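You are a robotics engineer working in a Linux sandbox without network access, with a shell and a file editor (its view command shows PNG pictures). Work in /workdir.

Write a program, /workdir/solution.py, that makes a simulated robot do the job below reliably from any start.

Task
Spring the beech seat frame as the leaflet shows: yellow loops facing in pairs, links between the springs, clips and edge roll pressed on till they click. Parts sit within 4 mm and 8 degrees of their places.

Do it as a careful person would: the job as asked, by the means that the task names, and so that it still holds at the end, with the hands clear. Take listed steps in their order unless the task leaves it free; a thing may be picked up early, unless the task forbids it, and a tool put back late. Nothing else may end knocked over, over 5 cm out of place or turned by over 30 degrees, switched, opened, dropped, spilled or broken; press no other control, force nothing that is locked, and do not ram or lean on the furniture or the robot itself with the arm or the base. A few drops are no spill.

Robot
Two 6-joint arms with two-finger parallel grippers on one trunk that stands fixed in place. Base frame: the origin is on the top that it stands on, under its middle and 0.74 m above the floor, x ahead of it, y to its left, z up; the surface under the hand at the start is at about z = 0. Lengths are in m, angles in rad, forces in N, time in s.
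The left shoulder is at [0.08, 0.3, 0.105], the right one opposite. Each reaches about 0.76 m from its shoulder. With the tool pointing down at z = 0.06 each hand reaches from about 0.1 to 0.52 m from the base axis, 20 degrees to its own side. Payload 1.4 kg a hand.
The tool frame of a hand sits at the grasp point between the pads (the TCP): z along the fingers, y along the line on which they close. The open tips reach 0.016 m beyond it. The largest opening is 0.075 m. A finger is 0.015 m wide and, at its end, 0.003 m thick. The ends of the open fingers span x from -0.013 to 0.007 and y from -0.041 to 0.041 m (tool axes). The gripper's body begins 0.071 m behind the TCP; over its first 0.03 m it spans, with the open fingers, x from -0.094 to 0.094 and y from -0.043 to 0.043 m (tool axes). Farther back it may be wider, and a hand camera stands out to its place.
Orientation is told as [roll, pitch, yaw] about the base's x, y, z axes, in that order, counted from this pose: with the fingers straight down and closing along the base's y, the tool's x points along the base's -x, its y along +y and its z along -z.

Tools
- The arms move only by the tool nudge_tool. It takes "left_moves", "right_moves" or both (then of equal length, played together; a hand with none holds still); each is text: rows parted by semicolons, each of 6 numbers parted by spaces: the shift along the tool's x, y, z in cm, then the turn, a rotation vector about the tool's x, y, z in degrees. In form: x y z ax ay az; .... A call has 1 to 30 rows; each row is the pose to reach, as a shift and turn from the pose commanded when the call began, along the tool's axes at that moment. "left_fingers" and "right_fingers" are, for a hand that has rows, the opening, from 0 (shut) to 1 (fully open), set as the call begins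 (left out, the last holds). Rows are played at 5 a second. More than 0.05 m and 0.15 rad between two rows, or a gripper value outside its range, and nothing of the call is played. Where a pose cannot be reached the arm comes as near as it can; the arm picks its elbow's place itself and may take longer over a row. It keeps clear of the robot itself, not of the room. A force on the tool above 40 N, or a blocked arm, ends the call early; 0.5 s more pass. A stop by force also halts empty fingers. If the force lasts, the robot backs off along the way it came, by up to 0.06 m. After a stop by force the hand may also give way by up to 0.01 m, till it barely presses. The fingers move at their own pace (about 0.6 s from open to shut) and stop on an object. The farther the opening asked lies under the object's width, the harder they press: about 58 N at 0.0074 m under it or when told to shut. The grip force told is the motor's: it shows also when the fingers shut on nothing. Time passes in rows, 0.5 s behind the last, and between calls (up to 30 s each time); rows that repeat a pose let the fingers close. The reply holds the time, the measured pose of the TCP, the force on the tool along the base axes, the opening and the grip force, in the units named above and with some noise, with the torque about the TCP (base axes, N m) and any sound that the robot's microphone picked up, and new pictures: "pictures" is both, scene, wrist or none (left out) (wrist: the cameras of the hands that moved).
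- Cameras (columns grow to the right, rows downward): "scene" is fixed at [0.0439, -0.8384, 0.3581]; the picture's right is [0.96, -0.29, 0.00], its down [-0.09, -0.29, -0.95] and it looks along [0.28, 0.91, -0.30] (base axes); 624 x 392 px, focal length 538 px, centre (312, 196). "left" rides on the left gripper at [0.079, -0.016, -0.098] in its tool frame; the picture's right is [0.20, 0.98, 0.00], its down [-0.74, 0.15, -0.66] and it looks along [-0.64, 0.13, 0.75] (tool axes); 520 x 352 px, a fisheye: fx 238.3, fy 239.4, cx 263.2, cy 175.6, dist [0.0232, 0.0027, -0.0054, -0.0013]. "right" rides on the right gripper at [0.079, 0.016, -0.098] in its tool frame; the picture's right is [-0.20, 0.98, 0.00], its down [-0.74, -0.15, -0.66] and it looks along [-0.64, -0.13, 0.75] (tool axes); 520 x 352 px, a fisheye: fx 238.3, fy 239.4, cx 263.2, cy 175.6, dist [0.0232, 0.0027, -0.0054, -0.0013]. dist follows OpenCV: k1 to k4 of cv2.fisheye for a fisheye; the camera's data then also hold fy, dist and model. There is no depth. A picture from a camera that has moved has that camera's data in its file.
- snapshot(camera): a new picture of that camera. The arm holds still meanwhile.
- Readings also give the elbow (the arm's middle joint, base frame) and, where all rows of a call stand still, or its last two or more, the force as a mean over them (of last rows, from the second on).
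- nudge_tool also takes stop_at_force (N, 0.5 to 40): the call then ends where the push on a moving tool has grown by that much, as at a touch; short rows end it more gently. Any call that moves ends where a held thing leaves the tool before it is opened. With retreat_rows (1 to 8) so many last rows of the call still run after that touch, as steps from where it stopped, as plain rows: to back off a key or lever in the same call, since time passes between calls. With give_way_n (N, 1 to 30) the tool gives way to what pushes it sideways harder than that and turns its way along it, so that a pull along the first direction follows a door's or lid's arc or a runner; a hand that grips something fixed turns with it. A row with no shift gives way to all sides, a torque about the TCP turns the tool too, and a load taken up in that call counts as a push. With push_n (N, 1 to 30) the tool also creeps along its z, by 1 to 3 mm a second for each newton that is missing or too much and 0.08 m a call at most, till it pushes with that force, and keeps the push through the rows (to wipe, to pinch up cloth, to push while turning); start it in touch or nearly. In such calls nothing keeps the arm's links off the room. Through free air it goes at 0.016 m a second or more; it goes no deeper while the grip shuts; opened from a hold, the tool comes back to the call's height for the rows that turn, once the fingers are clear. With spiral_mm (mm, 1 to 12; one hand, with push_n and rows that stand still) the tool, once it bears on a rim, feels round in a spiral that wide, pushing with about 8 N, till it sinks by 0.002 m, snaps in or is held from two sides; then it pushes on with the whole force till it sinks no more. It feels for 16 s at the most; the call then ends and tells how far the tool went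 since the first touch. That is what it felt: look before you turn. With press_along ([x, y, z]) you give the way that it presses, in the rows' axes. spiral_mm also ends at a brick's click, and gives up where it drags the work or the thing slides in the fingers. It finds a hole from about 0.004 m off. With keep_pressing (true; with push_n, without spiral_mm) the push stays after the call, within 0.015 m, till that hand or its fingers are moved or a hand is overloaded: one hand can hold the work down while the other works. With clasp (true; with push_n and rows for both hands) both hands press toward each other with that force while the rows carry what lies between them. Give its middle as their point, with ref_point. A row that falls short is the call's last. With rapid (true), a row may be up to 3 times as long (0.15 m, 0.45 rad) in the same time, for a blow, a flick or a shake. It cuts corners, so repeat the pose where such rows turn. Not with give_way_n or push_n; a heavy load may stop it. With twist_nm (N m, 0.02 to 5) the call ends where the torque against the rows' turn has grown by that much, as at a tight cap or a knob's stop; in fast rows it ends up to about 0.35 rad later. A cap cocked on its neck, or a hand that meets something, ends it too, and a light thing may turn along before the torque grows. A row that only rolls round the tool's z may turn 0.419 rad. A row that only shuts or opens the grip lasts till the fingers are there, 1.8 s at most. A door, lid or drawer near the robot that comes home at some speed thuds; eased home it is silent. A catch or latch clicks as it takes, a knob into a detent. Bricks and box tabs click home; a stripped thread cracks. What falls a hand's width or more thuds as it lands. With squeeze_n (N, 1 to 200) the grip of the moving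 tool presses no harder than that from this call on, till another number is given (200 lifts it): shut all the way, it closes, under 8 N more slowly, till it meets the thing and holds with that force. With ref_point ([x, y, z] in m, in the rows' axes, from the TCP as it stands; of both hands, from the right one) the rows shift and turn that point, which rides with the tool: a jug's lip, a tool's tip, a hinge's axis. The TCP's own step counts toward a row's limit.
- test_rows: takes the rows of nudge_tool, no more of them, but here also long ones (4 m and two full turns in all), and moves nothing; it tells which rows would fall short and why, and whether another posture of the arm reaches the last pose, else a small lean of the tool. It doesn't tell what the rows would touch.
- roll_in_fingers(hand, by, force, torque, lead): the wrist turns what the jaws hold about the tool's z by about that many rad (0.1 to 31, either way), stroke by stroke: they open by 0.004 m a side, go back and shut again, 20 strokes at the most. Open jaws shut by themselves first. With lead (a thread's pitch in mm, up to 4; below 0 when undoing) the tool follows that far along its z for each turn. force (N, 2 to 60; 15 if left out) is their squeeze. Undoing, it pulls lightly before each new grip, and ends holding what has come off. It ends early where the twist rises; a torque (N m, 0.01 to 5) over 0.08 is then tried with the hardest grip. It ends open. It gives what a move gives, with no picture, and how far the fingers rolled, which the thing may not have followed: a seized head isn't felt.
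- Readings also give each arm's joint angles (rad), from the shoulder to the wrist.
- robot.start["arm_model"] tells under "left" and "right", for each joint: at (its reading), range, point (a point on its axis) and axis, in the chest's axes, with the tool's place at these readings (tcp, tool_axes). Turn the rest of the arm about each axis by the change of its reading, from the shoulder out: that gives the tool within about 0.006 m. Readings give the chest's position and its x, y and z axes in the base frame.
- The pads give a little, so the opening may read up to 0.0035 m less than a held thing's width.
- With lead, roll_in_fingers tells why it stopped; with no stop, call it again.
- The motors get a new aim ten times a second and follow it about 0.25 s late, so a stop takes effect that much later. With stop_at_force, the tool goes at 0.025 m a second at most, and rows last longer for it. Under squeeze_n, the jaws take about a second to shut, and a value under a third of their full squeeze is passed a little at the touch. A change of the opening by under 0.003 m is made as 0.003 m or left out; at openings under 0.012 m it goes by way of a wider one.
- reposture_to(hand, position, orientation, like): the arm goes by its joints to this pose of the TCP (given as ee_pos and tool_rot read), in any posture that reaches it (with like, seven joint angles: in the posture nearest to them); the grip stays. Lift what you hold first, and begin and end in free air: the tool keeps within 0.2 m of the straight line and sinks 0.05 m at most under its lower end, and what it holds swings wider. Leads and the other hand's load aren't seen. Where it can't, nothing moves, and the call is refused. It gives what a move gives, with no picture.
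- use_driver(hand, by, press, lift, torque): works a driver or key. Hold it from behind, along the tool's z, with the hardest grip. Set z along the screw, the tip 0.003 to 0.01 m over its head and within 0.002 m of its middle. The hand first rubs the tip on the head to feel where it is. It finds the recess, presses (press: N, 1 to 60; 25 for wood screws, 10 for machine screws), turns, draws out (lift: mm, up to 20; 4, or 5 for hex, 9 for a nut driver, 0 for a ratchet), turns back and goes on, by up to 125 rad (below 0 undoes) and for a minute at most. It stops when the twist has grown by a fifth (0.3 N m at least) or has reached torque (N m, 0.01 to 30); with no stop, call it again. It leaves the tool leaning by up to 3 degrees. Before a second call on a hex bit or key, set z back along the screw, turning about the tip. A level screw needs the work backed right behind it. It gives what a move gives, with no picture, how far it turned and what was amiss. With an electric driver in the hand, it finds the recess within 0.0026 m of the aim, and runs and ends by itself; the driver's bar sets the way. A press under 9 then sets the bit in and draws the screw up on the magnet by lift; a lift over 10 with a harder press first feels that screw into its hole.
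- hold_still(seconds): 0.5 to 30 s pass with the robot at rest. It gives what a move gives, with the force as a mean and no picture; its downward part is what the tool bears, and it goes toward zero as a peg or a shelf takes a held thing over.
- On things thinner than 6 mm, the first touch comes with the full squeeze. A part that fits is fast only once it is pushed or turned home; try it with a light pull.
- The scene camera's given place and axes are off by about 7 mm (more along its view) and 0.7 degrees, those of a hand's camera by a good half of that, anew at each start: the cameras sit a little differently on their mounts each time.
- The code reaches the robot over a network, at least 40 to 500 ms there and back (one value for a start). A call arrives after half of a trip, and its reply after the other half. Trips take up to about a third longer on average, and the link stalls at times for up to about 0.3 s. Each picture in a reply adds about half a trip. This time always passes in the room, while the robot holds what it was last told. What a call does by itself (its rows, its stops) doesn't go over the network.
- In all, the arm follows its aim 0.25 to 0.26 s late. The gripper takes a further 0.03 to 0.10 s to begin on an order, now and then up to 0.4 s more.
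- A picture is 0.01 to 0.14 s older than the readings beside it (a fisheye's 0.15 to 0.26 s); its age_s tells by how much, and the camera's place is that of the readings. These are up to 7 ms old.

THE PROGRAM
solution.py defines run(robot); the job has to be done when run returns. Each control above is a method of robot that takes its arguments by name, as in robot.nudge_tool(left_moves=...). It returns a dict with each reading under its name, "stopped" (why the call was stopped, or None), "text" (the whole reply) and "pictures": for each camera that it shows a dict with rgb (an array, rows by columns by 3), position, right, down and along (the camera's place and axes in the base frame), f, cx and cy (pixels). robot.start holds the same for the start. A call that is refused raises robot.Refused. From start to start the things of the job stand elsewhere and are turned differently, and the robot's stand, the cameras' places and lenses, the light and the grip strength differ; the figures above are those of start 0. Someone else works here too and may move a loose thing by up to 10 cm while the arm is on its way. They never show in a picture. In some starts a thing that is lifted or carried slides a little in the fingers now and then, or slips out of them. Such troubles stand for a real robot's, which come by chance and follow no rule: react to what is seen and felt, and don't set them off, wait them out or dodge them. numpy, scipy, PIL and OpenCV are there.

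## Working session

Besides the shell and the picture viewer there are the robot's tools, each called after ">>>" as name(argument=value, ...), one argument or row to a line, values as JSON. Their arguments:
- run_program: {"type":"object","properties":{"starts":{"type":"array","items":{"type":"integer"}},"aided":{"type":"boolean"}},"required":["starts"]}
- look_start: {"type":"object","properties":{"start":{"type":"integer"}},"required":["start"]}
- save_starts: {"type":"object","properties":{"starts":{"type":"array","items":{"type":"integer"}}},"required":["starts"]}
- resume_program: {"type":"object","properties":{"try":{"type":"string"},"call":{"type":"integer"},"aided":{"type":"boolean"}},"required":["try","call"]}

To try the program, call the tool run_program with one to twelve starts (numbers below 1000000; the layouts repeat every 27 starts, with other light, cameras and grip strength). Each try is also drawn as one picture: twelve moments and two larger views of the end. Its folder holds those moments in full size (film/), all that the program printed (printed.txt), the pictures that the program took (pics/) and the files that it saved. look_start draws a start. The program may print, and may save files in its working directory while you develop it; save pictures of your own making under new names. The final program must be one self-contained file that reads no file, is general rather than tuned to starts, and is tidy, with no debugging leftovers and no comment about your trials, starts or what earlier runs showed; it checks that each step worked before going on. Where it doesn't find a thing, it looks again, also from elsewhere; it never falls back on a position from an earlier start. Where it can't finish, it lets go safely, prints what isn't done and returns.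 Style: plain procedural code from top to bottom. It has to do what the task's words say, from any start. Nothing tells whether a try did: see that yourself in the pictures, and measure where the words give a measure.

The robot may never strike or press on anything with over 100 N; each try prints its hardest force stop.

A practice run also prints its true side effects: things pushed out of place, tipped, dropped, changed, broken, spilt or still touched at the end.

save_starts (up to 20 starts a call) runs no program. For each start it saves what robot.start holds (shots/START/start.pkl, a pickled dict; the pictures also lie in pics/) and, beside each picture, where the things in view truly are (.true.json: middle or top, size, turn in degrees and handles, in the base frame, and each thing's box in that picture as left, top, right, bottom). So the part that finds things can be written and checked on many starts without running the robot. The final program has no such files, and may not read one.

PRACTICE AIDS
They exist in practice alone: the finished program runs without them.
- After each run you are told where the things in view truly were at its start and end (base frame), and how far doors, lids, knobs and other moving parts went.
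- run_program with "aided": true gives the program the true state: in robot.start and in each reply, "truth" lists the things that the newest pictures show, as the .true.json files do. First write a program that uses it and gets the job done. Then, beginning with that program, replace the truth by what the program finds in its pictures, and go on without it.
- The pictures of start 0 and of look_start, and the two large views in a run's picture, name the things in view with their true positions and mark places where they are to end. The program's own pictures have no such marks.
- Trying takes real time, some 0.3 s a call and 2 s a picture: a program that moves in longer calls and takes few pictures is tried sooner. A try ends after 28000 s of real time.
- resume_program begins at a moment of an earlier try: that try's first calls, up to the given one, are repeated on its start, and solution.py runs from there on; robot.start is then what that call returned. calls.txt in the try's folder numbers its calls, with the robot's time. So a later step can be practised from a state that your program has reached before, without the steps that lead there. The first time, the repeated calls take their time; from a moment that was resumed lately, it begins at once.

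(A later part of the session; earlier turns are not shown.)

```bash
cd /workdir && cat src/i_right.py src/z_main.py
```

```text
# ---------------------------------------------------------------- righting a clip or link that has tumbled

STAND_OFF = shift(z=-0.07)


def end_grasps(shape):
    """Ways to hold a clip or link by its ends, from all round."""
    place, width, _ = shape['grips'][1]
    place = shift(z=-0.002) @ middle_of(shape) @ place
    return [dict(tool=place @ turn(1, lean) @ turn(2, half) @ TOOL_DOWN @ shift(-0.0014, 0, -0.013), width=width, penalty=0)
            for half in (0, np.pi) for lean in np.radians(np.arange(5, 360, 10))]


def top_grasps(shape):
    """Ways to take a clip or link from between the other hand's fingers."""
    top, width = shift(z=shape['pieces'][0][:, 2].max() + 0.003), shape['grips'][0][1]
    return [dict(tool=top @ turn(2, half) @ turn(1, lean) @ TOOL_DOWN @ shift(0.0035, 0, -0.0053), width=width, penalty=9 * lean ** 2)
            for half in (0, np.pi) for lean in np.radians(np.arange(-20, 21, 10))]


def meeting(part, grasp):
    """How well, from 0 to 1, the other hand can take the held part with this grasp and see it from above, and at which pose."""
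    giver, taker, heights = part['rest'], opposite(part['rest']), np.maximum(heights_without(part), WORLD['unknown'])
    best = shift(0.28, 0, 0.28)[None]
    for spread in ((0.04, 2), (0.02, 0.3), (0.015, 0.12)):
        poses = np.resize(best, (9000, 4, 4)) @ from_vectors(np.repeat(spread, 3) * RANDOM.normal(size=(9000, 6)))
        merits = [np.ones(len(poses)), -(poses @ grasp['tool'] @ ARMS[taker]['mount'])[:, 2, 2] / 0.7]
        for side, tools in ((giver, poses @ inv(part['pose'])), (taker, poses @ grasp['tool'])):
            spare = np.minimum(margin(side, tools), margin(side, tools @ STAND_OFF))
            merits += [spare / 0.3, 2 * MIRROR[side] * tools[:, 1, 2], clearance(heights, tools, HAND) / 0.1]
        merits = np.min(merits, axis=0)
        best = poses[np.argsort(-merits)[:30]]
    return merits.max(), best[0]


def turn_to(side, goal, **options):
    """Go to a pose by the joints, high up in free air."""
    return follow(side, list(np.linspace(ARMS[side]['q'], joints_for(side, goal), 9)[1:]), 0, **options)


def take_over(part, grasp):
    """Close in on a part that the other hand holds out, and shut the fingers on it; False where that fails."""
    side, pose = opposite(part['rest']), where(part)
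    if not turn_to(side, pose @ grasp['tool'] @ STAND_OFF):
        return False
    for gap, spread in ((0.025, (0.008, 0.05)), (0, (0.003, 0.05))):
        before = pose  # dev
        score, pose = hunt([look(side)], part['shape']['top'], pose, spread)
        log('SEEN', round(score, 2), (to_vector(inv(before) @ pose) * 1e3).round(1))  # dev
        if score < 0.4 or not slide(side, pose @ grasp['tool'] @ shift(z=-gap), step=0.005):
            return False
    log('OFF', (to_vector(inv(tool_now(side)) @ pose @ grasp['tool']) * 1e3).round(1))  # dev
    set_fingers(side, 0)
    log('TAKEN', ARMS[side]['width'], ARMS[opposite(side)]['width'])  # dev
    return holds(side, grasp)


def hand_over(part, given, tops, costs):
    """Pass the held part to the other hand, which has these grasps to choose from; the grasp with which it is then held."""
    giver, taker, meetings = part['rest'], opposite(part['rest']), [meeting(part, grasp) for grasp in tops]
    best = np.argmin(costs - [10 * merit for merit, _ in meetings])
    log('MEETING', best, round(meetings[best][0], 2), to_vector(meetings[best][1]).round(2))  # dev
    raised = {side: from_polar(side, (0, 0.28, 0.22, 0, -0.35, 0)) for side in SIDES}
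    travel(giver, raised[giver])
    travel(taker, raised[taker], opening=opening_for(tops[best]['width']))
    if turn_to(giver, meetings[best][1] @ inv(part['pose'])) and holds(giver, given) and take_over(part, tops[best]):
        part.update(rest=taker, pose=inv(tops[best]['tool']), gripped=inv(tops[best]['tool']))
    free, grasps = opposite(part['rest']), {giver: given, taker: tops[best]}
    set_fingers(free, opening_for(grasps[free]['width']))
    slide(free, tool_now(free) @ STAND_OFF, step=0.01, fade=(0,))
    for side in (free, part['rest']):
        turn_to(side, raised[side], fade=(0,))
        ARMS[side]['adrift'] = True
    park(free)
    return grasps[part['rest']]


def set_upright(part):
    """Take a part by its ends, pass it to the other hand, and set it down the right way up; False where it can't be taken.

    One that can't be passed on from where it lies is laid on a better place first.
    """
    shape, pose, heights = part['shape'], where(part), heights_without(part)
    tilt = unit(np.cross(pose[2, :3], (1, 0, 0))) * np.arcsin(pose[2, 0])
    skew = middle_of(shape) @ from_vector((0, 0, 0, *tilt)) @ inv(middle_of(shape))
    lie = inv(level(pose @ skew)) @ pose @ skew
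    places = free_places(shape, heights) @ shift(z=-apply(lie, np.concatenate(shape['pieces']))[:, 2].min()) @ lie
    ends, tops = end_grasps(shape), top_grasps(shape)
    onward = effort([base_pose(rest) @ stop for rest, stop in stops_for(part, heights)], tops, heights).min(1)[::-1]
    costs = effort([pose @ skew, *places], ends, heights) + [6 * (1 + (lie @ grasp['tool'])[2, 2]) for grasp in ends]
    costs[:, 0] += RANDOM.uniform(0, 0.5, (2, len(ends)))
    passing = costs + onward.min(1)[:, None, None] + [NEVER * (grasp['tool'][2, 2] < 0.2) for grasp in ends]
    total = np.concatenate([passing[:, :1], 3 + costs[:, :1] + costs[:, 1:] + passing[:, 1:].min((0, 2))[:, None]], axis=1)
    arm, place, k = np.unravel_index(np.argmin(total), total.shape)
    side, grasp = SIDES[arm], ends[k]
    log('UPRIGHT', shape['name'], side, 'cost %.1f' % total.min(), 'relay' * bool(place), onward.min(1).round(1), 5 + 10 * (k % 36), k // 36, lie[2, :3].round(2))  # dev
    if total.min() > NEVER:
        return False
    take_turn(side)
    if grip(part, side, grasp, skew):
        lift(side)
        if place == 0 and holds(side, grasp):
            grasp = hand_over(part, grasp, tops, onward[arm])
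        if not (part['rest'] == side and holds(side, grasp) and lay_down(part, grasp, places[total[arm, 1:, k].argmin()])):
            put_aside(part, grasp)
    return True


# ---------------------------------------------------------------- the job

SKEWS = (0, -0.2, 0.2, -0.4, 0.4)


def route(part, heights, seat, stops=()):
    """The best way to bring a part to a seat: directly, or else the first leg by way of one of the stops."""
    ends, grasps = [('frame', pose) for pose in alike(part['shape'], seat)], part['grasps']
    places = ends + list(stops)
    skews = np.array(SKEWS if part['shape'] is LINK and part['rest'] == 'table' else SKEWS[:1])
    poses = [where(part) @ turn(2, skew) for skew in skews] + [base_pose(rest) @ pose for rest, pose in places]
    costs = effort(poses, grasps, heights)
    picks, costs = costs[:, :len(skews)], costs[:, len(skews):]
    picks += np.abs(skews)[:, None] * [8 if grasp['width'] < 0.03 else 8 * NEVER for grasp in grasps]
    total = costs + (picks.min(1) + part['shunned'])[:, None]
    onward = (costs[:, len(ends):] + costs[:, :len(ends)].min(1, keepdims=True)).min((0, 2))
    total[:, len(ends):] += 2.5 + (onward + [2 * cramped(pose) * (rest == 'table') for rest, pose in stops])[:, None]
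    arm, place, grasp = np.unravel_index(np.argmin(total), total.shape)
    return dict(cost=total.min(), side=SIDES[arm], grasp=grasps[grasp], place=places[place], direct=place < len(ends),
                skew=turn(2, skews[picks[arm, :, grasp].argmin()]))


def next_move(shape, seats):
    """Which part goes to which of these seats next, and how, or None. One that is on its way comes first, then the most awkward."""
    parts = unseated(shape)
    maps = [heights_without(part) for part in parts]
    ways = [[route(part, heights, seat) for seat in seats] for part, heights in zip(parts, maps)]
    costs = np.reshape([min(way['cost'], 6) - 20 * (seat is part.get('bound') or part['fallen'])
                        for part, row in zip(parts, ways) for way, seat in zip(row, seats)], (len(parts), len(seats)))
    for k, n in sorted(zip(*linear_sum_assignment(costs)), key=lambda pair: (costs[pair] > -10, -costs[pair])):
        way = ways[k][n]
        if way['cost'] > (NEVER if 'bound' in parts[k] else 3):
            way = route(parts[k], maps[k], seats[n], stops_for(parts[k], maps[k]))
        if way['cost'] < NEVER:
            return parts[k], seats[n], way
    return None


def shun(part, side, grasp):
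    """Make a grasp that has failed, and those much like it, less attractive."""
    gaps = [to_vector(inv(grasp['tool']) @ other['tool']) * (15, 15, 15, 1, 1, 1) for other in part['grasps']]
    part['shunned'][SIDES.index(side)] += length(gaps) < 0.3


def hardship(shape, seats, frame):
    """With the frame at this pose, how awkward the worst of these seats is to get at; NEVER where no loose part can be taken."""
    parts, places = loose(shape), [frame @ pose for seat in seats for pose in alike(shape, seat)]
    others = [(part['shape'], frame @ part['pose'] if part['rest'] == 'frame' else where(part))
              for part in PARTS if 'seat' in part or part['shape'] is not shape]
    heights = relief([(FRAME, frame), (BOARD, WORLD['board'])] + others)
    costs = effort(places + [where(part) for part in parts], grasps_of(shape), heights).min((0, 2))
    return costs[:len(places)].reshape(len(seats), -1).min(1).max() + NEVER * (min(costs[len(places):], default=0) > NEVER)


def draw_frame(shape, seats):
    """Where the hands can hardly get at these seats or their parts, draw the frame a little way over the table by a side rail."""
    now, grasps = frame_pose(), grasps_of(FRAME)
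    worst = hardship(shape, seats, now)
    if worst < 5:
        return
    others = relief([(BOARD, WORLD['board'])] + [(part['shape'], where(part)) for part in PARTS if part['rest'] != 'frame'])
    places = [shift(*step) @ now for reach in (0.04, 0.075) for step in ring(0, 0, 0, reach)]
    extras = [3 * hardship(shape, seats, place) + 100 * (apart(place, now) - 0.04)
              if clearance(np.maximum(others, WORLD['unknown']), place, footprint(FRAME, 0)) >= 0 else NEVER for place in places]
    costs = effort(places, grasps, others) + effort([now], grasps, relief([(BOARD, WORLD['board'])] + things())) + np.c_[extras]
    arm, place, grasp = np.unravel_index(np.argmin(costs), costs.shape)
    side, frame = SIDES[arm], dict(shape=FRAME, pose=np.eye(4), rest='frame')
    log('DRAW FRAME', worst, side, costs.min(), (places[place] - now)[:2, 3])  # dev
    if costs.min() < min(3 * worst, NEVER):
        take_turn(side)
        if grip(frame, side, grasps[grasp]):
            slide(side, places[place] @ inv(frame['pose']))
            BELIEF['mean'][-3:-1] = where(frame)[:2, 3]
            doubt_frame(0.01, 0.1)
            let_go(side, grasps[grasp])
            find_base('frame')


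def advance(part, seat, way):
    """Bring a part into a seat, or a stage nearer to it. A clip or the roll is home only with a click that no pop has undone."""
    shape, side, grasp, (rest, pose) = part['shape'], way['side'], way['grasp'], way['place']
    log('=====', shape['name'], side, 'cost %.1f' % way['cost'], way['direct'], 'width', grasp['width'], 'lean %.0f' % np.degrees(np.arcsin(-grasp['tool'][2, 0])), 'at', (grasp['tool'] @ PAD)[:2, 3].round(2), to_vector(where(part))[[0, 1, 5]].round(3), seat[:2, 3], 'SKEW' * bool(way['skew'][0, 1]))  # dev
    assert SESSION['reply']['time'] < 2500  # dev
    take_turn(side)
    if not grip(part, side, grasp, way['skew']):
        log('GRIP FAILED')  # dev
        return shun(part, side, grasp)
    part['bound'] = seat
    lift(side)
    clicks = SESSION['clicks']
    if not (holds(side, grasp) and (insert if way['direct'] else set_down)(part, grasp, rest, pose)):
        log('PLACING FAILED')  # dev
        shun(part, side, grasp)
        return put_aside(part, grasp)
    if way['direct']:
        if shape['clicks']:
            press(side, clicks)
        release(part, grasp, 'frame')
        if shape['clicks'] and SESSION['clicks'] > clicks:
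            part.update(seat=seat, pose=pose)
        elif relocate(part, look(side)) is not None and in_seat(part, seat) and not shape['clicks']:
            part.update(seat=seat)
        else:
            log('NOT HOME')  # dev
            shun(part, side, grasp)


def open_seats(seats):
    return [seat for seat in seats if not any(part.get('seat') is seat for part in PARTS)]


def review(shape, rest):
    """Look over the parts of a shape on the board or on the frame; one that has been knocked out of its seat is to be done again."""
    parts = [part for part in parts_of(shape) if part['rest'] == rest]
    sight = find_base(rest) if parts else None
    for part in parts if sight else ():
        if refit(part, *sight) is not None and 'seat' in part and not in_seat(part, part['seat'], 0.004):
            log('REOPENED', shape['name'], part['seat'][:2, 3])  # dev
            del part['seat']


def click_missing():
    return SESSION['clicks'] < sum('seat' in part and part['shape']['clicks'] for part in PARTS)


def fill(shape, seats):
    """Do one step of the leaflet; False where it can't be finished."""
    if not open_seats(seats):
        return True
    if shape is CLIP:
        review(CLIP, 'board')
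    stuck = 0
    for attempt in range(2 * len(seats) + 8):
        if not open_seats(seats) or stuck == 3:
            break
        if (attempt == 0 or stuck) and len(parts_of(shape)) < shape['count']:
            search(shape, where(unseated(shape)[0]) if unseated(shape) else frame_pose(), stuck == 2)
        for part in loose(shape):
            part['sure'] &= shape is not ROLL and not stuck
        make_sure(shape)
        if any(set_upright(part) for part in loose(shape) if part['pose'][2, 2] < (0.95 if stuck else 0.6)):
            continue
        if attempt == 0 or stuck:
            draw_frame(shape, open_seats(seats))
        move = next_move(shape, open_seats(seats))
        stuck = 0 if move else stuck + 1
        if move:
            advance(*move)
        else:  # dev
            log('STUCK')  # dev
    return not open_seats(seats)


def renew_clips():
    """While a pop has been heard that no click has made up for, pull the clips out and press them in again, one by one."""
    for clip in parts_of(CLIP):
        if click_missing() and 'seat' in clip:
            log('AGAIN', clip['seat'][:2, 3])  # dev
            fill(CLIP, [clip.pop('seat')])


def follow_leaflet():
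    """Do the steps in turn. After each, look its parts over and mend what has come undone before going on."""
    for count, (shape, seats) in enumerate(STEPS, 1):
        if not fill(shape, seats):
            return
        if shape is not CLIP:
            review(SPRING if shape is SPRING else LINK, 'frame')
        renew_clips()
        if not all(fill(*step) for step in STEPS[:count]):
            return


def report():
    for shape, seats in STEPS:
        for seat in open_seats(seats):
            print(f"Not done: the {shape['name']} at x = {seat[0, 3]:.3f}, y = {seat[1, 3]:.3f} on the frame.")
    if click_missing():
        print('Not done: a clip or the edge roll was heard to come loose and has not clicked in again.')


def run(robot):
    SESSION['robot'] = robot
    note(robot.start)
    for side in SIDES:
        find_mount(side, robot.start['pictures'][side])
        anchor(side)
    if get_bearings():
        follow_leaflet()
    for side in SIDES:
        park(side)
    report()
```

```bash
cd /workdir && cat src/g_world.py
```

```text
# ---------------------------------------------------------------- finding things

# A part has a shape and a pose on what it rests on: the table, the board, the frame, or the 'left' or 'right' hand.
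PARTS = []
WORLD = dict(board=None, unknown=np.zeros(MAP_POINTS.shape[:2]))
LYING = (0.005, 0.005, 0.002, 0.006, 0.006, 0.06)


def base_pose(rest):
    return tool_now(rest) if rest in SIDES else frame_pose() if rest == 'frame' else WORLD['board'] if rest == 'board' else np.eye(4)


def where(part):
    return base_pose(part['rest']) @ part['pose']


def parts_of(shape):
    return [part for part in PARTS if part['shape'] is shape]


def loose(shape):
    return [part for part in parts_of(shape) if part['rest'] == 'table']


def unseated(shape):
    return [part for part in parts_of(shape) if 'seat' not in part]


def held_by(side):
    return next((part for part in PARTS if part['rest'] == side), None)


def add_part(shape, pose, rest, sure=False, fallen=False):
    grasps = grasps_of(shape)
    PARTS.append(dict(shape=shape, pose=pose, rest=rest, sure=sure, fallen=fallen, grasps=grasps, shunned=np.zeros((2, len(grasps)))))
    return PARTS[-1]


def forget(part):
    PARTS[:] = [other for other in PARTS if other is not part]


def things(*left_out):
    """Shapes and poses of the parts."""
    return [(part['shape'], where(part)) for part in PARTS if not any(part is other for other in left_out)]


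def neighbours(part):
    """The parts of the same kind on the frame, whose outlines may run into this one's in a picture."""
    return [(other['shape'], where(other)) for other in parts_of(part['shape']) if other is not part and other['rest'] == 'frame']


def fixtures():
    return [(FRAME, frame_pose())] + [(BOARD, WORLD['board'])] * (WORLD['board'] is not None)


def heights_without(*parts):
    return relief(fixtures() + things(*parts))


def level(pose):
    return flat(*pose[:2, 3], yaw_of(pose))


def lying_like(pose, former):
    """The place and heading of one pose with the height and attitude of another."""
    return level(pose) @ inv(level(former)) @ former


def apart(a, b):
    return length(a[:2, 3] - b[:2, 3])


def find_mount(side, picture):
    """Where the camera sits on the hand, from the open fingers in its picture."""
    nominal = inv(read_pose(SESSION['reply'], side)) @ camera_pose(picture)
    view = make_view(picture, nominal)
    view['blind'] = blank(view)
    view['blind'][245:] = 1
    found = fit([view], finger_shape(ARMS[side]['width']), np.eye(4), [0.004] * 6, reaches=(16, *WIDE), about=nominal)
    log('mount', side, round(found['share'], 2), to_vector(found['pose']) * 1e3)  # dev
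    ARMS[side].update(nominal=nominal, mount=inv(found['pose']) @ nominal)


def fit_frame(view, guess, reaches=WIDE):
    return fit([view], FRAME, guess, [0.012] * 3 + [0.04] * 3, things(), reaches, about=view['camera'])


def worth(found):
    return found['seen'] * found['share'] ** 2


def hunt_frame(view):
    """Fits of the frame wherever this view shows something like it, either way round."""
    matches = [best_match(view, FRAME, spot) for spot in spots(view, FRAME)]
    return [fit_frame(view, pose @ flip) for pose, score in matches if score > 0.15 for flip in (np.eye(4), flat(0, -0.02, np.pi))]


def sight_frame(view):
    """The frame's pose as this view shows it, or None. The arm's errors are learnt from it as well."""
    found = max((fit_frame(aim(view), frame_pose(), reaches) for reaches in (NARROW, WIDE)), key=worth)
    if found['share'] < 0.8:
        others = [other for other in hunt_frame(view) if abs(wrap(yaw_of(other['pose']) - BELIEF['mean'][-1])) < 1.0]
        found = max([found] + others, key=worth)
    if found['share'] < 0.63 or found['seen'] < 40:
        log('no frame', round(found['share'], 2), found['seen'])  # dev
        return None
    if not learn(view, found):
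        if found['seen'] < 120 or found['share'] < 0.7:
            return None
        doubt_frame(0.05, 0.2)
        if not learn(view, found):
            doubt_arm(view['side'])
            if not learn(view, found):
                return None
    return fit([aim(view)], FRAME, frame_pose(), [0.0007] * 3 + [0.003] * 3, things(), NARROW, about=view['camera'])['pose']


def in_front(view, pose):
    """The frame, if it may hide some of a thing at this pose."""
    return [(FRAME, frame_pose())] * int(apart(view['camera'], frame_pose()) < apart(pose, frame_pose()))


def sightings(view, shape):
    """Fits of all things of a shape that lie on the table beside the frame in this view, the best first."""
    finds = []
    for spot in spots(view, shape):
        pose, score = best_match(view, shape, spot)
        if score > 0.45 and np.any(np.abs((inv(frame_pose()) @ pose)[:2, 3] + (0, 0.01)) > (0.16, 0.15)):
            found = fit([view], shape, pose, LYING, in_front(view, pose), NARROW)
            finds += [dict(found, merit=score * found['share'], view=view)] * int(found['share'] > 0.55)
    finds.sort(key=lambda found: -found['merit'])
    return [found for k, found in enumerate(finds) if all(apart(found['pose'], better['pose']) > 0.022 for better in finds[:k])]


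def nearest_alike(shape, pose, former):
    return min(alike(shape, pose), key=lambda pose: abs(yaw_of(inv(former) @ pose)))


def note_parts(views, shape):
    """Match the loose parts of a shape in these views with the known ones, or add them; True once all are known.

    A part's place counts as sure once it has been seen from close by.
    """
    matched = []
    for found in sorted([found for view in views for found in sightings(view, shape)], key=lambda found: -found['merit']):
        pose, camera = level(found['pose']), found['view']['camera']
        near = [part for part in loose(shape) if apart(part['pose'], pose) < 0.045 and (id(part), id(camera)) not in matched]
        if not near and len(parts_of(shape)) < shape['count']:
            log('  found', shape['name'], to_vector(pose)[[0, 1, 5]].round(3), round(found['merit'], 2))  # dev
            near = [add_part(shape, pose, 'table')]
        if near:
            part = min(near, key=lambda part: apart(part['pose'], pose))
            matched.append((id(part), id(camera)))
            if len(views) == 1 and not part['fallen'] and apart(camera, pose) < 1.6 * camera[2, 3] and found['share'] > 0.7:
                log('  sure', shape['name'], to_vector(pose)[[0, 1, 5]].round(3), round(apart(pose, part['pose']) * 1e3), round(found['merit'], 2), round(found['share'], 2))  # dev
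                part.update(pose=nearest_alike(shape, pose, part['pose']), sure=True)
    return len(parts_of(shape)) == shape['count']


def place_board(views):
    """Note where these views show the board with the clips; False where they don't."""
    finds = [found for view in views for found in sightings(view, BOARD)]
    if finds:
        pose = level(max(finds, key=lambda found: found['merit'])['pose'])
        log('  found board', to_vector(pose)[[0, 1, 5]].round(3))  # dev
        for slot in SLOTS if WORLD['board'] is None else ():
            add_part(CLIP, slot, 'board')
        WORLD['board'] = nearest_alike(BOARD, pose, pose if WORLD['board'] is None else WORLD['board'])
    return bool(finds)


def bulk(shape):
    """What is sure to show of a shape; a clip's pins may be sunk in holes."""
    return dict(CLIP, pieces=CLIP['pieces'][:1]) if shape is CLIP else shape


def track(view, shape, guess):
    """The pose of a thing on the table where this view shows it near a guess, else None."""
    spread = (0.0007, *LYING[1:]) if shape is ROLL else LYING
    found = max((fit([view], shape, guess, spread, (), reaches, level(guess)) for reaches in (WIDE[1:], WIDEST)), key=worth)
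    log('track', shape['name'], round(float(found['share']), 2), int(found['seen']), round(apart(found['pose'], guess) * 1e3))  # dev
    return found['pose'] if found['share'] > (0.45 if found['seen'] > 220 else 0.6) and found['seen'] > 25 else None


def sight_base(rest, view):
    """The pose of the frame or of the board as a view shows it, or None."""
    if rest == 'frame':
        return sight_frame(view)
    bodies = [(apply(clip['pose'], CLIP['pieces'][0]), 'white') for clip in PARTS if clip['rest'] == 'board']
    pose = track(view, dict(BOARD, details=bodies), WORLD['board'])
    WORLD['board'] = WORLD['board'] if pose is None else level(pose)
    return pose


def without_known(view, shape):
    return dict(view, blind=1 - clear_pixels(view, [thing for thing in things() if thing[0] is shape]))


def fallen_poses(views, shape):
    """For patches of a shape's colour that are no known part, each way it might lie there: its score and pose, the best first."""
    ground, finds = heights_without(*PARTS), []
    for view, lying, top in product(views, shape['lies'], (0, BOARD_TOP, FRAME_TOP)):
        for spot in patches(view, shape['colour'], top + lying['middle'], 0.0002) if top >= lying['sunk'] else ():
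            if length(spot - view['camera'][:2, 3]) < 0.3 and np.abs(height_under(ground, ring(*spot, 0, 0.006)) - top).min() < 0.001:
                pose = max((flat(*spot, yaw, top) for yaw in np.arange(24) * np.pi / 12), key=lambda pose: overlap(view, lying, pose))
                fits = [fit([other], lying, pose, (*LYING[:5], 0.15), reaches=WIDE[2:]) for other in views]
                scores = [overlap(other, lying, found['pose']) + found['share'] for other, found in zip(views, fits)]
                finds.append((np.mean(scores) / 2, shift(z=top) @ level(fits[np.argmax(scores)]['pose']) @ lying['lie']))
    return sorted(finds, key=lambda find: -find[0])


def note_fallen(view, shape):
    """Where this view hints at a part that has fallen, look at it from two sides and note how it lies; True once all are known."""
    for hinted, hint in fallen_poses([without_known(view, shape)], shape)[:1]:
        if hinted > 0.45:
            views = [without_known(view, shape) for view in islice(look_around(level(hint) @ turn(2, RANDOM.uniform(-0.5, 0.5))), 2)]
            for score, pose in fallen_poses(views, shape)[:1]:
                leaning = hunt(views, shape, pose, (0.008, 2))
                log('FALLEN', shape['name'], round(hinted, 2), round(score, 2), pose[:3, 3], pose[2, :3].round(), round(yaw_of(pose), 2), round(leaning[0], 2), leaning[1][:3, 3], leaning[1][2, :3].round(2))  # dev
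                if max(score, leaning[0] - 0.1) > 0.55:
                    add_part(shape, pose if score > leaning[0] - 0.1 else leaning[1], 'table', True, True)
    return len(parts_of(shape)) >= shape['count']


def refit(part, view, base):
    """The pose of a part on the frame or on the board, which this view shows at the pose 'base'; None where it isn't seen."""
    shape, on_board = part['shape'], part['rest'] == 'board'
    spread = [0.0005] * 3 + [0.01] * 3 if on_board else [0.003, 0.003, 0.002] + [0.03] * 3
    found = fit([view], bulk(shape), base @ part['pose'], spread, neighbours(part), NARROW)
    if found['share'] < 0.45:
        log('NOT THERE', shape['name'], round(found['share'], 2), found['expected'])  # dev
        if shape is CLIP:
            if 'seat' not in part and found['expected'] > 20:
                part.update(pose=where(part), rest='table', sure=False, fallen=True)
            return None
        found = fit([view], shape, base @ part['pose'], [0.006] * 3 + [0.15] * 3, neighbours(part), (20, 16, *WIDE))
        if found['share'] < 0.65 or found['seen'] < 30:
            return None
    log('relocate', round(found['share'], 2), found['seen'], (to_vector(inv(base @ part['pose']) @ found['pose']) * 1e3).round(1))  # dev
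    if not on_board:
        part['pose'] = inv(base) @ found['pose']
    return found['pose']


def has_tumbled(view, shape, pose):
    """Whether what is taken for an upright link at this pose looks more like one on its side or its back."""
    fits = [(lying, fit([view], lying, level(pose) @ turn(2, yaw), LYING, reaches=WIDE[1:]))
            for lying in shape['lies'] for yaw in (0, np.pi)]
    scores = [found['share'] + overlap(view, lying, found['pose']) for lying, found in fits]
    log('tumbled? %.2f' % (max(scores[2:]) - max(scores[:2])))  # dev
    return max(scores[2:]) > max(scores[:2]) + 0.08


def relocate(part, view):
    """A resting part's pose as a close view shows it. Where it doesn't, None; a frame or board that has gone is then searched for."""
    if part['rest'] == 'table':
        pose = track(view, bulk(part['shape']) if part['pose'][2, 2] > 0.7 else part['shape'], part['pose'])
        if pose is not None and part['shape'] is LINK and not part['fallen'] and has_tumbled(view, LINK, pose):
            part['fallen'], pose = True, None
        part.update(sure=pose is not None, pose=part['pose'] if pose is None else lying_like(pose, part['pose']))
        return pose
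    base = sight_base(part['rest'], view)
    if base is None:
        find_base(part['rest'])
        return None
    return refit(part, view, base)


def shows_bare(view, shape, pose):
    """Whether a view shows nothing but the table where a shape is to be set down."""
    pixels = project(view, apply(pose, footprint(shape, 0.01) * (1, 1, 0)))[None]
    clear = sample(clear_pixels(view, fixtures() + things()), pixels)
    return np.sum(clear * (1 - sample(view['colours']['table'], pixels))) < 0.12 * (clear.sum() + 10)


def vantage(side, point, roll):
    """A tool pose from which the camera has a point well in view."""
    yaw = np.arctan2(*(point - BASE[side][:2])[::-1]) + roll
    polar = to_polar(side, flat(*point, yaw, CARRY) @ shift(-0.09) @ TOOL_DOWN)
    return from_polar(side, np.r_[polar[0], np.clip(polar[1], 0.2, 0.4), polar[2:5], np.clip(polar[5], -1.8, 1.8)])


def look_around(pose):
    """Views of a place from two sides, then of the rest of the table, nearest places first."""
    grid = [flat(x, y, 0) for x in (0.25, 0.5) for y in np.linspace(-0.6, 0.6, 7)]
    for k, place in enumerate([pose, pose @ turn(2, np.pi / 2)] + sorted(grid, key=lambda place: apart(place, pose))):
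        side = SIDES[int(place[1, 3] < 0)]
        heading = np.arctan2(*(place[:2, 3] - BASE[side][:2])[::-1])
        tool = vantage(side, place[:2, 3], wrap(yaw_of(place) + np.pi / 2 - heading, np.pi) if k < 2 else 0)
        if k == 0 or clearance(WORLD['unknown'], tool, np.r_[HAND, finger_points(0.075)]) > 0:
            take_turn(side)
            travel(side, tool, True, opening=None if held_by(side) else 0.075)
            yield look(side)


def search(shape, near, fallen=False):
    """Look for missing parts of a shape until all are found. Clips and links that have fallen may lie any way up."""
    log('SEARCH', shape['name'], near[:2, 3], fallen)  # dev
    for view in look_around(level(near)):
        if note_fallen(view, shape) if shape is CLIP or shape is LINK and fallen else note_parts([view], shape):
            return


def find_base(rest):
    """Look for the frame or the board until a view shows it: that view and its pose there, or None."""
    log('FIND', rest)  # dev
    for view in look_around(frame_pose() if base_pose(rest) is None else base_pose(rest)):
        base = None if base_pose(rest) is None else sight_base(rest, view)
        if base is None and rest == 'board' and place_board([view]):
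            base = sight_base(rest, view)
        if base is not None:
            return view, base
    return None


def make_sure(shape):
    """Look from close by at those loose parts of a shape whose places aren't sure; one that isn't there is searched for."""
    for _ in range(2 * shape['count']):
        part = next((part for part in loose(shape) if not part['sure']), None)
        if part is None:
            return
        for view in () if part['fallen'] else islice(look_around(part['pose']), 2):
            note_parts([view], shape)
            if part['sure']:
                break
        else:
            forget(part)
            search(shape, part['pose'], part['fallen'])


def take_stock():
    """Look again at all loose parts, as one of them has been moved."""
    for shape in (SPRING, LINK, ROLL):
        for part in loose(shape):
            part['sure'] = False
        make_sure(shape)


def survey():
    """Views of the whole table from high up, taken by the two hands in turn."""
    tour = [(55, -90), (0, -90), (-45, -90), (-40, 0), (30, 0)]
    views = []
    for k in range(len(tour)):
        for side, first in zip(SIDES, (0, 2)):
            heading, roll = -MIRROR[side] * np.radians(tour[(first + k) % len(tour)])
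            radius, height, lean = (0.25, 0.43, 0.38) if roll else (0.17, 0.37, 0)
            wrist = flat(*BASE[side][:2], heading) @ shift(radius, 0, height) @ turn(1, -0.38) @ turn(2, roll) @ turn(1, lean)
            travel(side, wrist @ TOOL_DOWN @ shift(*WRIST_TO_TCP), opening=0.075)
            views.append(look(side))
    return views


def calibrate(views):
    """Find the frame and learn both arms' errors from it; the views gain some close ones. False where there is no frame."""
    finds, more = [found for view in views for found in hunt_frame(view)], look_around(shift(0.35))
    while not any(found['share'] > 0.7 and found['seen'] > 150 for found in finds):
        view = next(more, None)
        if view is None:
            return False
        views.append(view)
        finds = hunt_frame(view)
    pose = max(finds, key=worth)['pose']
    BELIEF['mean'][-3:] = *pose[:2, 3], yaw_of(pose)
    for view in views:
        sight_frame(view)
    for side in SIDES:
        take_turn(side)
        for roll in (-1.3, 0, 1.3):
            travel(side, vantage(side, frame_pose()[:2, 3], roll))
            views.append(look(side))
            sight_frame(views[-1])
    return True


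def map_obstacles(views):
    """Take whatever the views show to be neither bare table nor a known thing for an obstacle, the higher the wider it is.

    A margin round the robot's columns counts as one, too.
    """
    bare = np.max([overhead(view, 'table', 0) for view in views], axis=0) > 0
    known = cv2.dilate(heights_without(), np.ones((15, 15), np.uint8)) > 0
    depth = CELL * (cv2.distanceTransform((~(bare | known)).astype(np.uint8), cv2.DIST_L2, 3) - 2)
    columns = np.any([length(MAP_POINTS - BASE[side][:2]) < 0.075 for side in SIDES], axis=0)
    WORLD['unknown'] = np.clip(1.7 * depth, 0.17 * columns, 0.6)


def get_bearings():
    """Note the frame, the parts and what else rises from the table; False where the frame or the board isn't to be found."""
    views = survey()
    map_obstacles(views)
    if not calibrate(views):
        return False
    views = [aim(view) for view in views]
    for shape in (SPRING, LINK, ROLL):
        note_parts(views, shape)
    place_board(views)
    map_obstacles(views)
    return WORLD['board'] is not None or find_base('board') is not None
```

```bash
cd /workdir && cat src/h_handle.py src/f_move.py
```

```text
# ---------------------------------------------------------------- handling one part

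PAD = shift(0, 0, 0.009)
OVER_ALL = 0.064
FEELERS = (0, 0, 0, 0, 0.002, -0.002, 0.0045, -0.0045, 0.007, -0.007)
PRESSES = (22, 29, 35, 41)


def holds(side, grasp):
    return -0.0045 < ARMS[side]['width'] - grasp['width'] < 0.002


def check_hold(part, view, sunk=False):
    """Bring the held part's pose in the hand up to date, also where it has slid. A clip's pins don't show once they have sunk."""
    shape, tool = bulk(part['shape']) if sunk else part['shape'], view['tool']
    tilt, guess = 0.05 if shape is SPRING else 0.008, tool @ part['gripped']
    firm = fit([view], shape, guess, (0.0015, 0.0005, 0.0007, tilt, 0.02, 0.008), neighbours(part), NARROW, tool @ PAD)
    slid = fit([view], shape, guess, (0.004, 0.0007, 0.004, 2 * tilt, 0.1, 0.015), neighbours(part), (16, *WIDE), tool @ PAD)
    log('held', *[(round(float(f['share']), 2), int(f['seen']), (to_vector(inv(tool @ PAD) @ f['pose'] @ inv(part['gripped']) @ PAD) * 1e3).round(1).tolist()) for f in (firm, slid)][:1 + (slid['share'] > firm['share'] + 0.1)])  # dev
    if slid['share'] > max(firm['share'] + 0.2, 0.55) and slid['seen'] > firm['seen'] + 14:
        log('SLID')  # dev
        part['pose'] = part['gripped'] = inv(tool) @ slid['pose']
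    elif firm['share'] > 0.4:
        part['pose'] = inv(tool) @ firm['pose']


def let_go(side, grasp):
    set_fingers(side, opening_for(grasp['width'], 0.009))
    lift(side)
    ARMS[side]['adrift'] = True


def grip(part, side, grasp, skew=shift()):
    """Shut the fingers on a part, which turns square between them where they come askew; False where it isn't to be had that way."""
    planned, approach, width = where(part), skew @ grasp['tool'], grasp['width'] + 0.025 * length(to_vector(skew)[3:])
    roomy = clearance(heights_without(part), planned @ approach, finger_points(opening_for(width))) > 0.001
    hover, opening = shift(z=HOVER) @ planned @ approach, opening_for(width) if roomy else opening_for(width, TIGHT)
    if not travel(side, hover, True, opening=opening):
        return False
    learn_sag(side, hover)
    pose = relocate(part, look(side))
    if pose is None or apart(pose, planned) > 0.012 or abs(wrap(yaw_of(pose) - yaw_of(planned))) > 0.2:
        return False
    arrived = slide(side, shift(z=0.02) @ pose @ approach, pose @ approach, step=0.005)
    off = to_vector(inv(PAD) @ inv(tool_now(side)) @ pose @ approach @ PAD)
    if not arrived or length(off[:3]) > 0.006:
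        log('BLOCKED', (off * 1e3).round(1))  # dev
        lift(side)
        return False
    set_fingers(side, 0)
    log('GRIP', part['shape']['name'], side, 'off', (off * 1e3).round(1), 'width', ARMS[side]['width'])  # dev
    if not holds(side, grasp):
        set_fingers(side, opening)
        lift(side)
        return False
    gripped = PAD @ from_vector(off * (1, 0, 1, 0, 1, 0)) @ inv(PAD) @ inv(grasp['tool'])
    part.update(rest=side, pose=gripped, gripped=gripped)
    return True


def misfit(shape, pose, target):
    """How far the part's ends stand from their places: sideways, and in height."""
    points = np.concatenate(solids(shape))
    ends = points[np.r_[points[:, :2].argmin(0), points[:, :2].argmax(0)]] * 0.7
    gaps = apply(pose, ends) - apply(target, ends)
    return length(gaps[:, :2]).max(), np.abs(gaps[:, 2]).max()


def in_seat(part, seat, slack=0.003):
    return min(max(misfit(part['shape'], part['pose'], pose)) for pose in alike(part['shape'], seat)) < slack


def centre(part, goal, lead):
    """Bring a held part, which has some play in its seat, to the middle of it by aiming off by the miss."""
    side = part['rest']
    for _ in range(4):
        miss = (goal - where(part))[:3, 3]
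        log('CENTRE', (miss * 1e3).round(1))  # dev
        if length(miss[:2]) < 0.0011 and miss[2] > -0.0012:
            break
        lead = np.clip(lead + 0.7 * miss[:2], -0.005, 0.005)
        if not slide(side, shift(*lead, -0.0005) @ goal @ inv(part['pose']), step=0.003):
            return False
    return True


def insert(part, grasp, rest, seat):
    """Lower the held part into a seat on the frame or the board. Where it catches on the rim, aim off by the miss and feel for it."""
    shape, side = part['shape'], part['rest']
    entry, lowest = shape['entry'], np.concatenate(solids(shape))[:, 2].min()
    feelers, hovering = list(FEELERS if shape is ROLL else FEELERS[:6]), None
    for attempt in range(len(feelers) + 4):
        target = base_pose(rest) @ seat
        if hovering is None or apart(target, hovering) > 0.015:
            hovering, aimed, lead = target, None, np.zeros(2)
            hover = shift(z=OVER_ALL - target[2, 3] - lowest) @ target @ inv(part['pose'])
            if attempt and effort([target], [grasp], heights_without(part))[SIDES.index(side)].min() > NEVER:
                return False
            if not travel(side, hover, True):
                return False
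            learn_sag(side, hover)
        if not holds(side, grasp):
            return False
        view = look(side)
        base = sight_base(rest, view)
        if base is None:
            hovering = None
            if not find_base(rest):
                return False
            take_turn(side)
            continue
        target = base @ seat
        check_hold(part, view, where(part)[2, 3] < target[2, 3] + entry - 0.002)
        depth = target[2, 3] + entry - where(part)[2, 3]
        log('ALIGN depth %.1f' % (depth * 1e3), (to_vector(inv(target) @ where(part)) * 1e3).round(1), (lead * 1e3).round(1))  # dev
        if aimed is not None:
            goal = min((target, aimed @ target), key=lambda pose: misfit(shape, where(part), pose)[0])
            if depth > min(0.004, 0.62 * entry) and misfit(shape, where(part), goal)[0] < max(0.0035, depth - 0.0025):
                miss = (goal - where(part))[:2, 3]
                home = shift(*np.clip(miss, -0.003, 0.003) - miss) @ goal @ inv(part['pose'])
                return slide(side, home, step=0.003) if shape['clicks'] else centre(part, target, lead)
            lead = np.clip(lead + 0.6 * (aimed @ target - where(part))[:2, 3], -0.004, 0.004)
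        if not feelers:
            break
        if apart(target, hovering) <= 0.015:
            aimed = shift(*feelers.pop(0) * unit(view['tool'][:3, 0] * (1, 1, 0)))
            goal = shift(*lead) @ aimed @ target @ inv(part['pose'])
            rise = [shift(z=depth + 0.004) @ tool_now(side)] * int(depth > -0.003)
            slide(side, *rise, shift(z=entry + 0.004) @ goal, shift(z=max(entry - 0.008, -0.001)) @ goal, step=0.003)
    lift(side)
    return False


def press(side, clicks):
    """Push the held part straight down, ever harder until more than so many clicks have been heard, then ease off."""
    arm, force = ARMS[side], 0
    start, lead = arm['command'], pushing(side, arm['q'], (tool_now(side) @ PAD)[:3, 3])
    for harder in PRESSES:
        if SESSION['clicks'] > clicks:
            break
        if not play(side, start + np.outer([*np.arange(harder, force, -4)[::-1], harder, harder], lead)):
            return anchor(side)
        log('PRESS', harder, SESSION['reply'].get(side + '_mean force'), 'z', round(tool_now(side)[2, 3] * 1e3, 1))  # dev
        force = harder
    play(side, np.linspace(arm['command'], arm['q'] - arm['sag'] + 2.5 * lead, 4)[1:])
    log('EASED', SESSION['reply'].get(side + '_force'), 'z', round(tool_now(side)[2, 3] * 1e3, 1))  # dev


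def release(part, grasp, rest):
    """Leave the held part on the frame, the board or the table."""
    side = part['rest']
    part.update(rest=rest, pose=inv(base_pose(rest)) @ where(part))
    let_go(side, grasp)
    if rest == 'frame':
        doubt_frame(0.0007, 0.004)


def lay_down(part, grasp, place):
    """Set the held part down on the table; False where the place is no longer free."""
    side = part['rest']
    if not travel(side, shift(z=0.04) @ place @ inv(part['pose'])) or not holds(side, grasp):
        return False
    view = look(side)
    check_hold(part, view)
    if not shows_bare(view, part['shape'], level(place)):
        log('NOT BARE')  # dev
        take_stock()
        take_turn(side)
        return False
    slide(side, shift(z=-0.002) @ place @ inv(part['pose']), step=0.005)
    if holds(side, grasp):
        release(part, grasp, 'table')
        part.update(pose=lying_like(part['pose'], place), sure=True)
    return part['rest'] == 'table'


def stops_for(part, heights):
    """Where a part can wait for another grasp: a clip in a free seat or slot, anything else on the table."""
    if part['shape'] is not CLIP:
        return [('table', pose) for pose in free_places(part['shape'], heights)]
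    places = [('frame', seat) for shape, seats in STEPS if shape is CLIP for seat in seats] + [('board', slot) for slot in SLOTS]
    taken = [where(clip) for clip in parts_of(CLIP) if clip is not part or part['rest'] != 'table']
    return [(rest, pose) for rest, place in places for pose in alike(CLIP, place)
            if all(apart(other, base_pose(rest) @ place) > 0.035 for other in taken)]


def set_down(part, grasp, rest, pose):
    if rest == 'table':
        return lay_down(part, grasp, pose)
    if insert(part, grasp, rest, pose):
        release(part, grasp, rest)
    return part['rest'] == rest


def put_aside(part, grasp):
    """Get a part out of the hand that couldn't be brought where it should go. One that has slipped out is searched for."""
    side, heights = part['rest'], heights_without(part)
    stops = stops_for(part, heights)
    costs = effort([base_pose(rest) @ pose for rest, pose in stops], [grasp], heights)[SIDES.index(side), :, 0] if stops else []
    for k in np.argsort(costs)[:4]:
        if holds(side, grasp) and costs[k] < NEVER and set_down(part, grasp, *stops[k]):
            return
    log('LOST', part['shape']['name'], where(part)[:3, 3], ARMS[side]['width'])  # dev
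    last = where(part)
    if holds(side, grasp):
        slide(side, shift(z=-clearance(heights, last, footprint(part['shape'], 0))) @ tool_now(side), step=0.005)
    forget(part)
    let_go(side, grasp)
    search(part['shape'], last, True)


# ---------------------------------------------------------------- moving

SESSION = dict(clicks=0)
SHAKE = np.array([5, 13, -10, 8, 8, 7]) * 1e-3  # how far friction holds each joint behind its aim
FADE = (2, 1.7, 1.4, 1.2, 1, 0.8, 0.6, 0)
STIFFNESS = np.array([80, 80, 80, 10, 10, 10])
CARRY = 0.125


def read_pose(reply, side):
    pose = shift(*reply[side + '_ee_pos'])
    pose[:3, :3] = Rotation.from_euler('xyz', reply[side + '_tool_rot']).as_matrix()
    return pose @ TOOL_DOWN


def listen(reply):
    """Keep count of the parts that have been heard to snap in and not to pop out again."""
    sounds = str(reply.get('heard', ''))
    SESSION['clicks'] += sounds.count('snap') - sounds.count('pop')
    return reply


def note(reply):
    SESSION['reply'] = listen(reply)
    for side, arm in ARMS.items():
        arm.update(q=inverse(side, read_pose(reply, side)), width=reply[side + '_grip_width'])
    return reply


def tool_now(side):
    return true_tool(side, ARMS[side]['q'])


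def anchor(side):
    """Order the present posture outright, so that the arm's aim is known again."""
    pose = forward(side, ARMS[side]['q']) @ TOOL_DOWN
    try:
        reply = SESSION['robot'].reposture_to(hand=side, position=list(pose[:3, 3]), like=SESSION['reply'][side + '_joint angles'],
                                              orientation=list(Rotation.from_matrix(pose[:3, :3]).as_euler('xyz')))
    except SESSION['robot'].Refused:
        return
    ARMS[side].update(command=ARMS[side]['q'], adrift=False)
    note(reply)


def rows_needed(poses, step):
    steps = np.array([to_vector(inv(a) @ b) for a, b in zip(poses, poses[1:])])
    return max(1, int(np.ceil(len(steps) * max(length(steps[:, :3]).max(), length(steps[:, 3:]).max() / 3) / step)))


def play(side, commands, opening=None, **options):
    """Send joint aims as rows; False where the robot cut the move short."""
    arm, rows = ARMS[side], []
    for before, after in zip([arm['command'], *commands], commands):
        count = rows_needed([forward(side, q) for q in np.linspace(before, after, 3)], 0.047)
        rows += list(np.linspace(before, after, count + 1)[1:])
    if opening is not None:
        options[side + '_fingers'] = opening / 0.075
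    for part in np.array_split(rows, (len(rows) + 29) // 30):
        start = inv(forward(side, arm['command']))
        moves = [to_vector(start @ forward(side, q)) * np.repeat([100, 180 / np.pi], 3) for q in part]
        options[side + '_moves'] = '; '.join(' '.join(f'{number:.4f}' for number in move) for move in moves)
        try:
            reply = note(SESSION['robot'].nudge_tool(**options))
        except SESSION['robot'].Refused:
            return False
        arm['command'] = part[-1]
        if reply['stopped'] or 'out of reach' in reply['text']:
            arm.update(command=arm['q'], adrift=True)
            return False
    return True


def follow(side, path, shaken, fade=FADE, **options):
    """Run through postures. The aims of the last ones swing to and fro, and then ever less, which frees the joints from friction."""
    sizes = np.r_[np.zeros(len(path) - shaken), np.full(shaken, 2), fade]
    swings = np.outer(sizes * (-1.0) ** np.arange(len(sizes), 0, -1), SHAKE)
    aims = np.array([*path, *[path[-1]] * len(fade)]) - ARMS[side]['sag'] + swings
    return play(side, np.clip(aims, JOINT_LOW, JOINT_HIGH), **options)


def straight(side, start, goal, step):
    """Postures along a straight line."""
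    change, count = to_vector(inv(start) @ goal), rows_needed([start, goal], step)
    return list(joints_for(side, np.array([start @ from_vector(change * (k + 1) / count) for k in range(count)])))


def slide(side, *goals, step=0.004, **options):
    """Move the tool exactly along straight lines."""
    path = [q for start, goal in zip([tool_now(side), *goals], goals) for q in straight(side, start, goal, step)]
    return follow(side, path, len(path), **options)


def lift(side, height=HOVER):
    return slide(side, shift(z=height) @ tool_now(side), step=0.007, fade=(0,))


def learn_sag(side, goal):
    """Take part of the miss at a pose in free air for the arm's sag."""
    ARMS[side]['sag'] = np.clip(ARMS[side]['sag'] + 0.35 * (ARMS[side]['q'] - joints_for(side, goal)), -0.008, 0.008)


def to_polar(side, pose):
    """Heading, radius and height about the arm's base, then the tool's roll, pitch and yaw from that heading."""
    x, y = pose[:2, 3] - BASE[side][:2]
    roll, pitch, yaw = Rotation.from_matrix((pose @ TOOL_DOWN)[:3, :3]).as_euler('xyz')
    return np.array([np.arctan2(y, x), np.hypot(x, y), pose[2, 3], roll, pitch, wrap(yaw - np.arctan2(y, x))])


def from_polar(side, polar):
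    heading, radius, height, roll, pitch, yaw = polar
    return flat(*BASE[side][:2], heading) @ flat(radius, 0, yaw, height) @ turn(1, pitch) @ turn(0, roll) @ TOOL_DOWN


def posture_near(side, polar, bend):
    """Joint readings for a polar pose, drawn in as far as it takes to keep the elbow bent."""
    for less in np.arange(0, 0.3, 0.005):
        q = joints_for(side, from_polar(side, polar - less * np.eye(6)[1]))
        if q[2] > ELBOW_BEND + bend:
            break
    low, high = joint_range(side)
    return np.clip(q, low + 0.03, high - 0.03)


def swing(side, ends, height, radii):
    """Postures between two polar poses, leg by leg: rise, draw in, swing round, reach out and come down."""
    high = [np.r_[end[:2], max(end[2], height), end[3:]] for end in ends]
    drawn = [np.r_[end[0], np.clip(end[1], *radii), end[2:]] for end in high] * int(length((ends[0] - ends[1])[[0, 5]]) > 0.15)
    corners = [(polar, 0.22) for polar in (ends[0], high[0], high[1], ends[1])]
    corners[2:2] = [(polar, 0.6) for polar in drawn]
    legs = []
    for before, after in zip(corners, corners[1:]):
        count = rows_needed([from_polar(side, polar) for polar in np.linspace(before[0], after[0], 5)], 0.04 if legs else 0.025)
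        steps = [np.linspace(*pair, count + 1)[1:] for pair in zip(before, after)]
        legs.append([posture_near(side, polar, bend) for polar, bend in zip(*steps)])
    return legs


def clearest_swing(side, goal):
    """The plainest way to a pose on which the hand and its load keep clear of everything."""
    held = held_by(side)
    heights = np.maximum(heights_without(held), WORLD['unknown'])
    points = np.r_[HAND, finger_points(0.05), apply(held['pose'], footprint(held['shape'], 0.012)) if held else HAND]
    ends, ways = [to_polar(side, tool_now(side)), to_polar(side, goal)], []
    for height in (CARRY, CARRY + 0.06, CARRY + 0.13):
        for radii in ((0.22, 0.33), (0.4, 0.46), (0.18, 0.2)):
            legs = swing(side, ends, height, radii)
            room = clearance(heights, np.array([true_tool(side, q) for leg in legs[1:-1] for q in leg]), points)
            ways.append((np.sum(ramp(room, 0.025, -0.03) - 3 * np.minimum(room, 0)) + 0.2 * len(ways), legs))
            if room.min() > 0.025:
                log('swing', len(ways)) if len(ways) > 1 else None  # dev
                return legs
    log('swing tight', np.round([way[0] for way in ways], 1))  # dev
    return min(ways, key=lambda way: way[0])[1]


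def travel(side, goal, exact=False, **options):
    """Go to a pose over the top of everything; False where the robot cut the move short."""
    legs = clearest_swing(side, goal)
    if ARMS[side]['adrift']:
        if not follow(side, legs.pop(0), 0, (0,)):
            return False
        anchor(side)
    return follow(side, [q for leg in legs for q in leg], 0, FADE if exact else (0,), **options)


def set_fingers(side, opening):
    """Move the fingers while the arm's aim stays as it is."""
    command = ARMS[side]['command']
    if not play(side, [command] * 5, opening) and not SESSION['reply']['stopped']:
        ARMS[side]['command'] = command


def park(side):
    if to_polar(side, tool_now(side))[0] * MIRROR[side] > -0.8:
        travel(side, from_polar(side, (-MIRROR[side], 0.22, 0.16, 0, 0, 0)))


def take_turn(side):
    """Get the other arm out of this one's way."""
    park(opposite(side))


def pushing(side, q, point):
    """How far the joints' aims must lead for the hand to push down on a point with one newton."""
    wrench = np.r_[-UP, np.cross(point - true_tool(side, q)[:3, 3], -UP)]
    return jacobian(side, q).T @ wrench / STIFFNESS


def look(side):
    picture, arm = listen(SESSION['robot'].snapshot(camera=side))['pictures'][side], ARMS[side]
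    arm['q'] = inverse(side, camera_pose(picture) @ inv(arm['nominal']))
    view = aim(dict(make_view(picture, None), side=side, q=arm['q']))
    view['blind'] = blind_spot(view, view['tool'], arm['width'])
    return view
```

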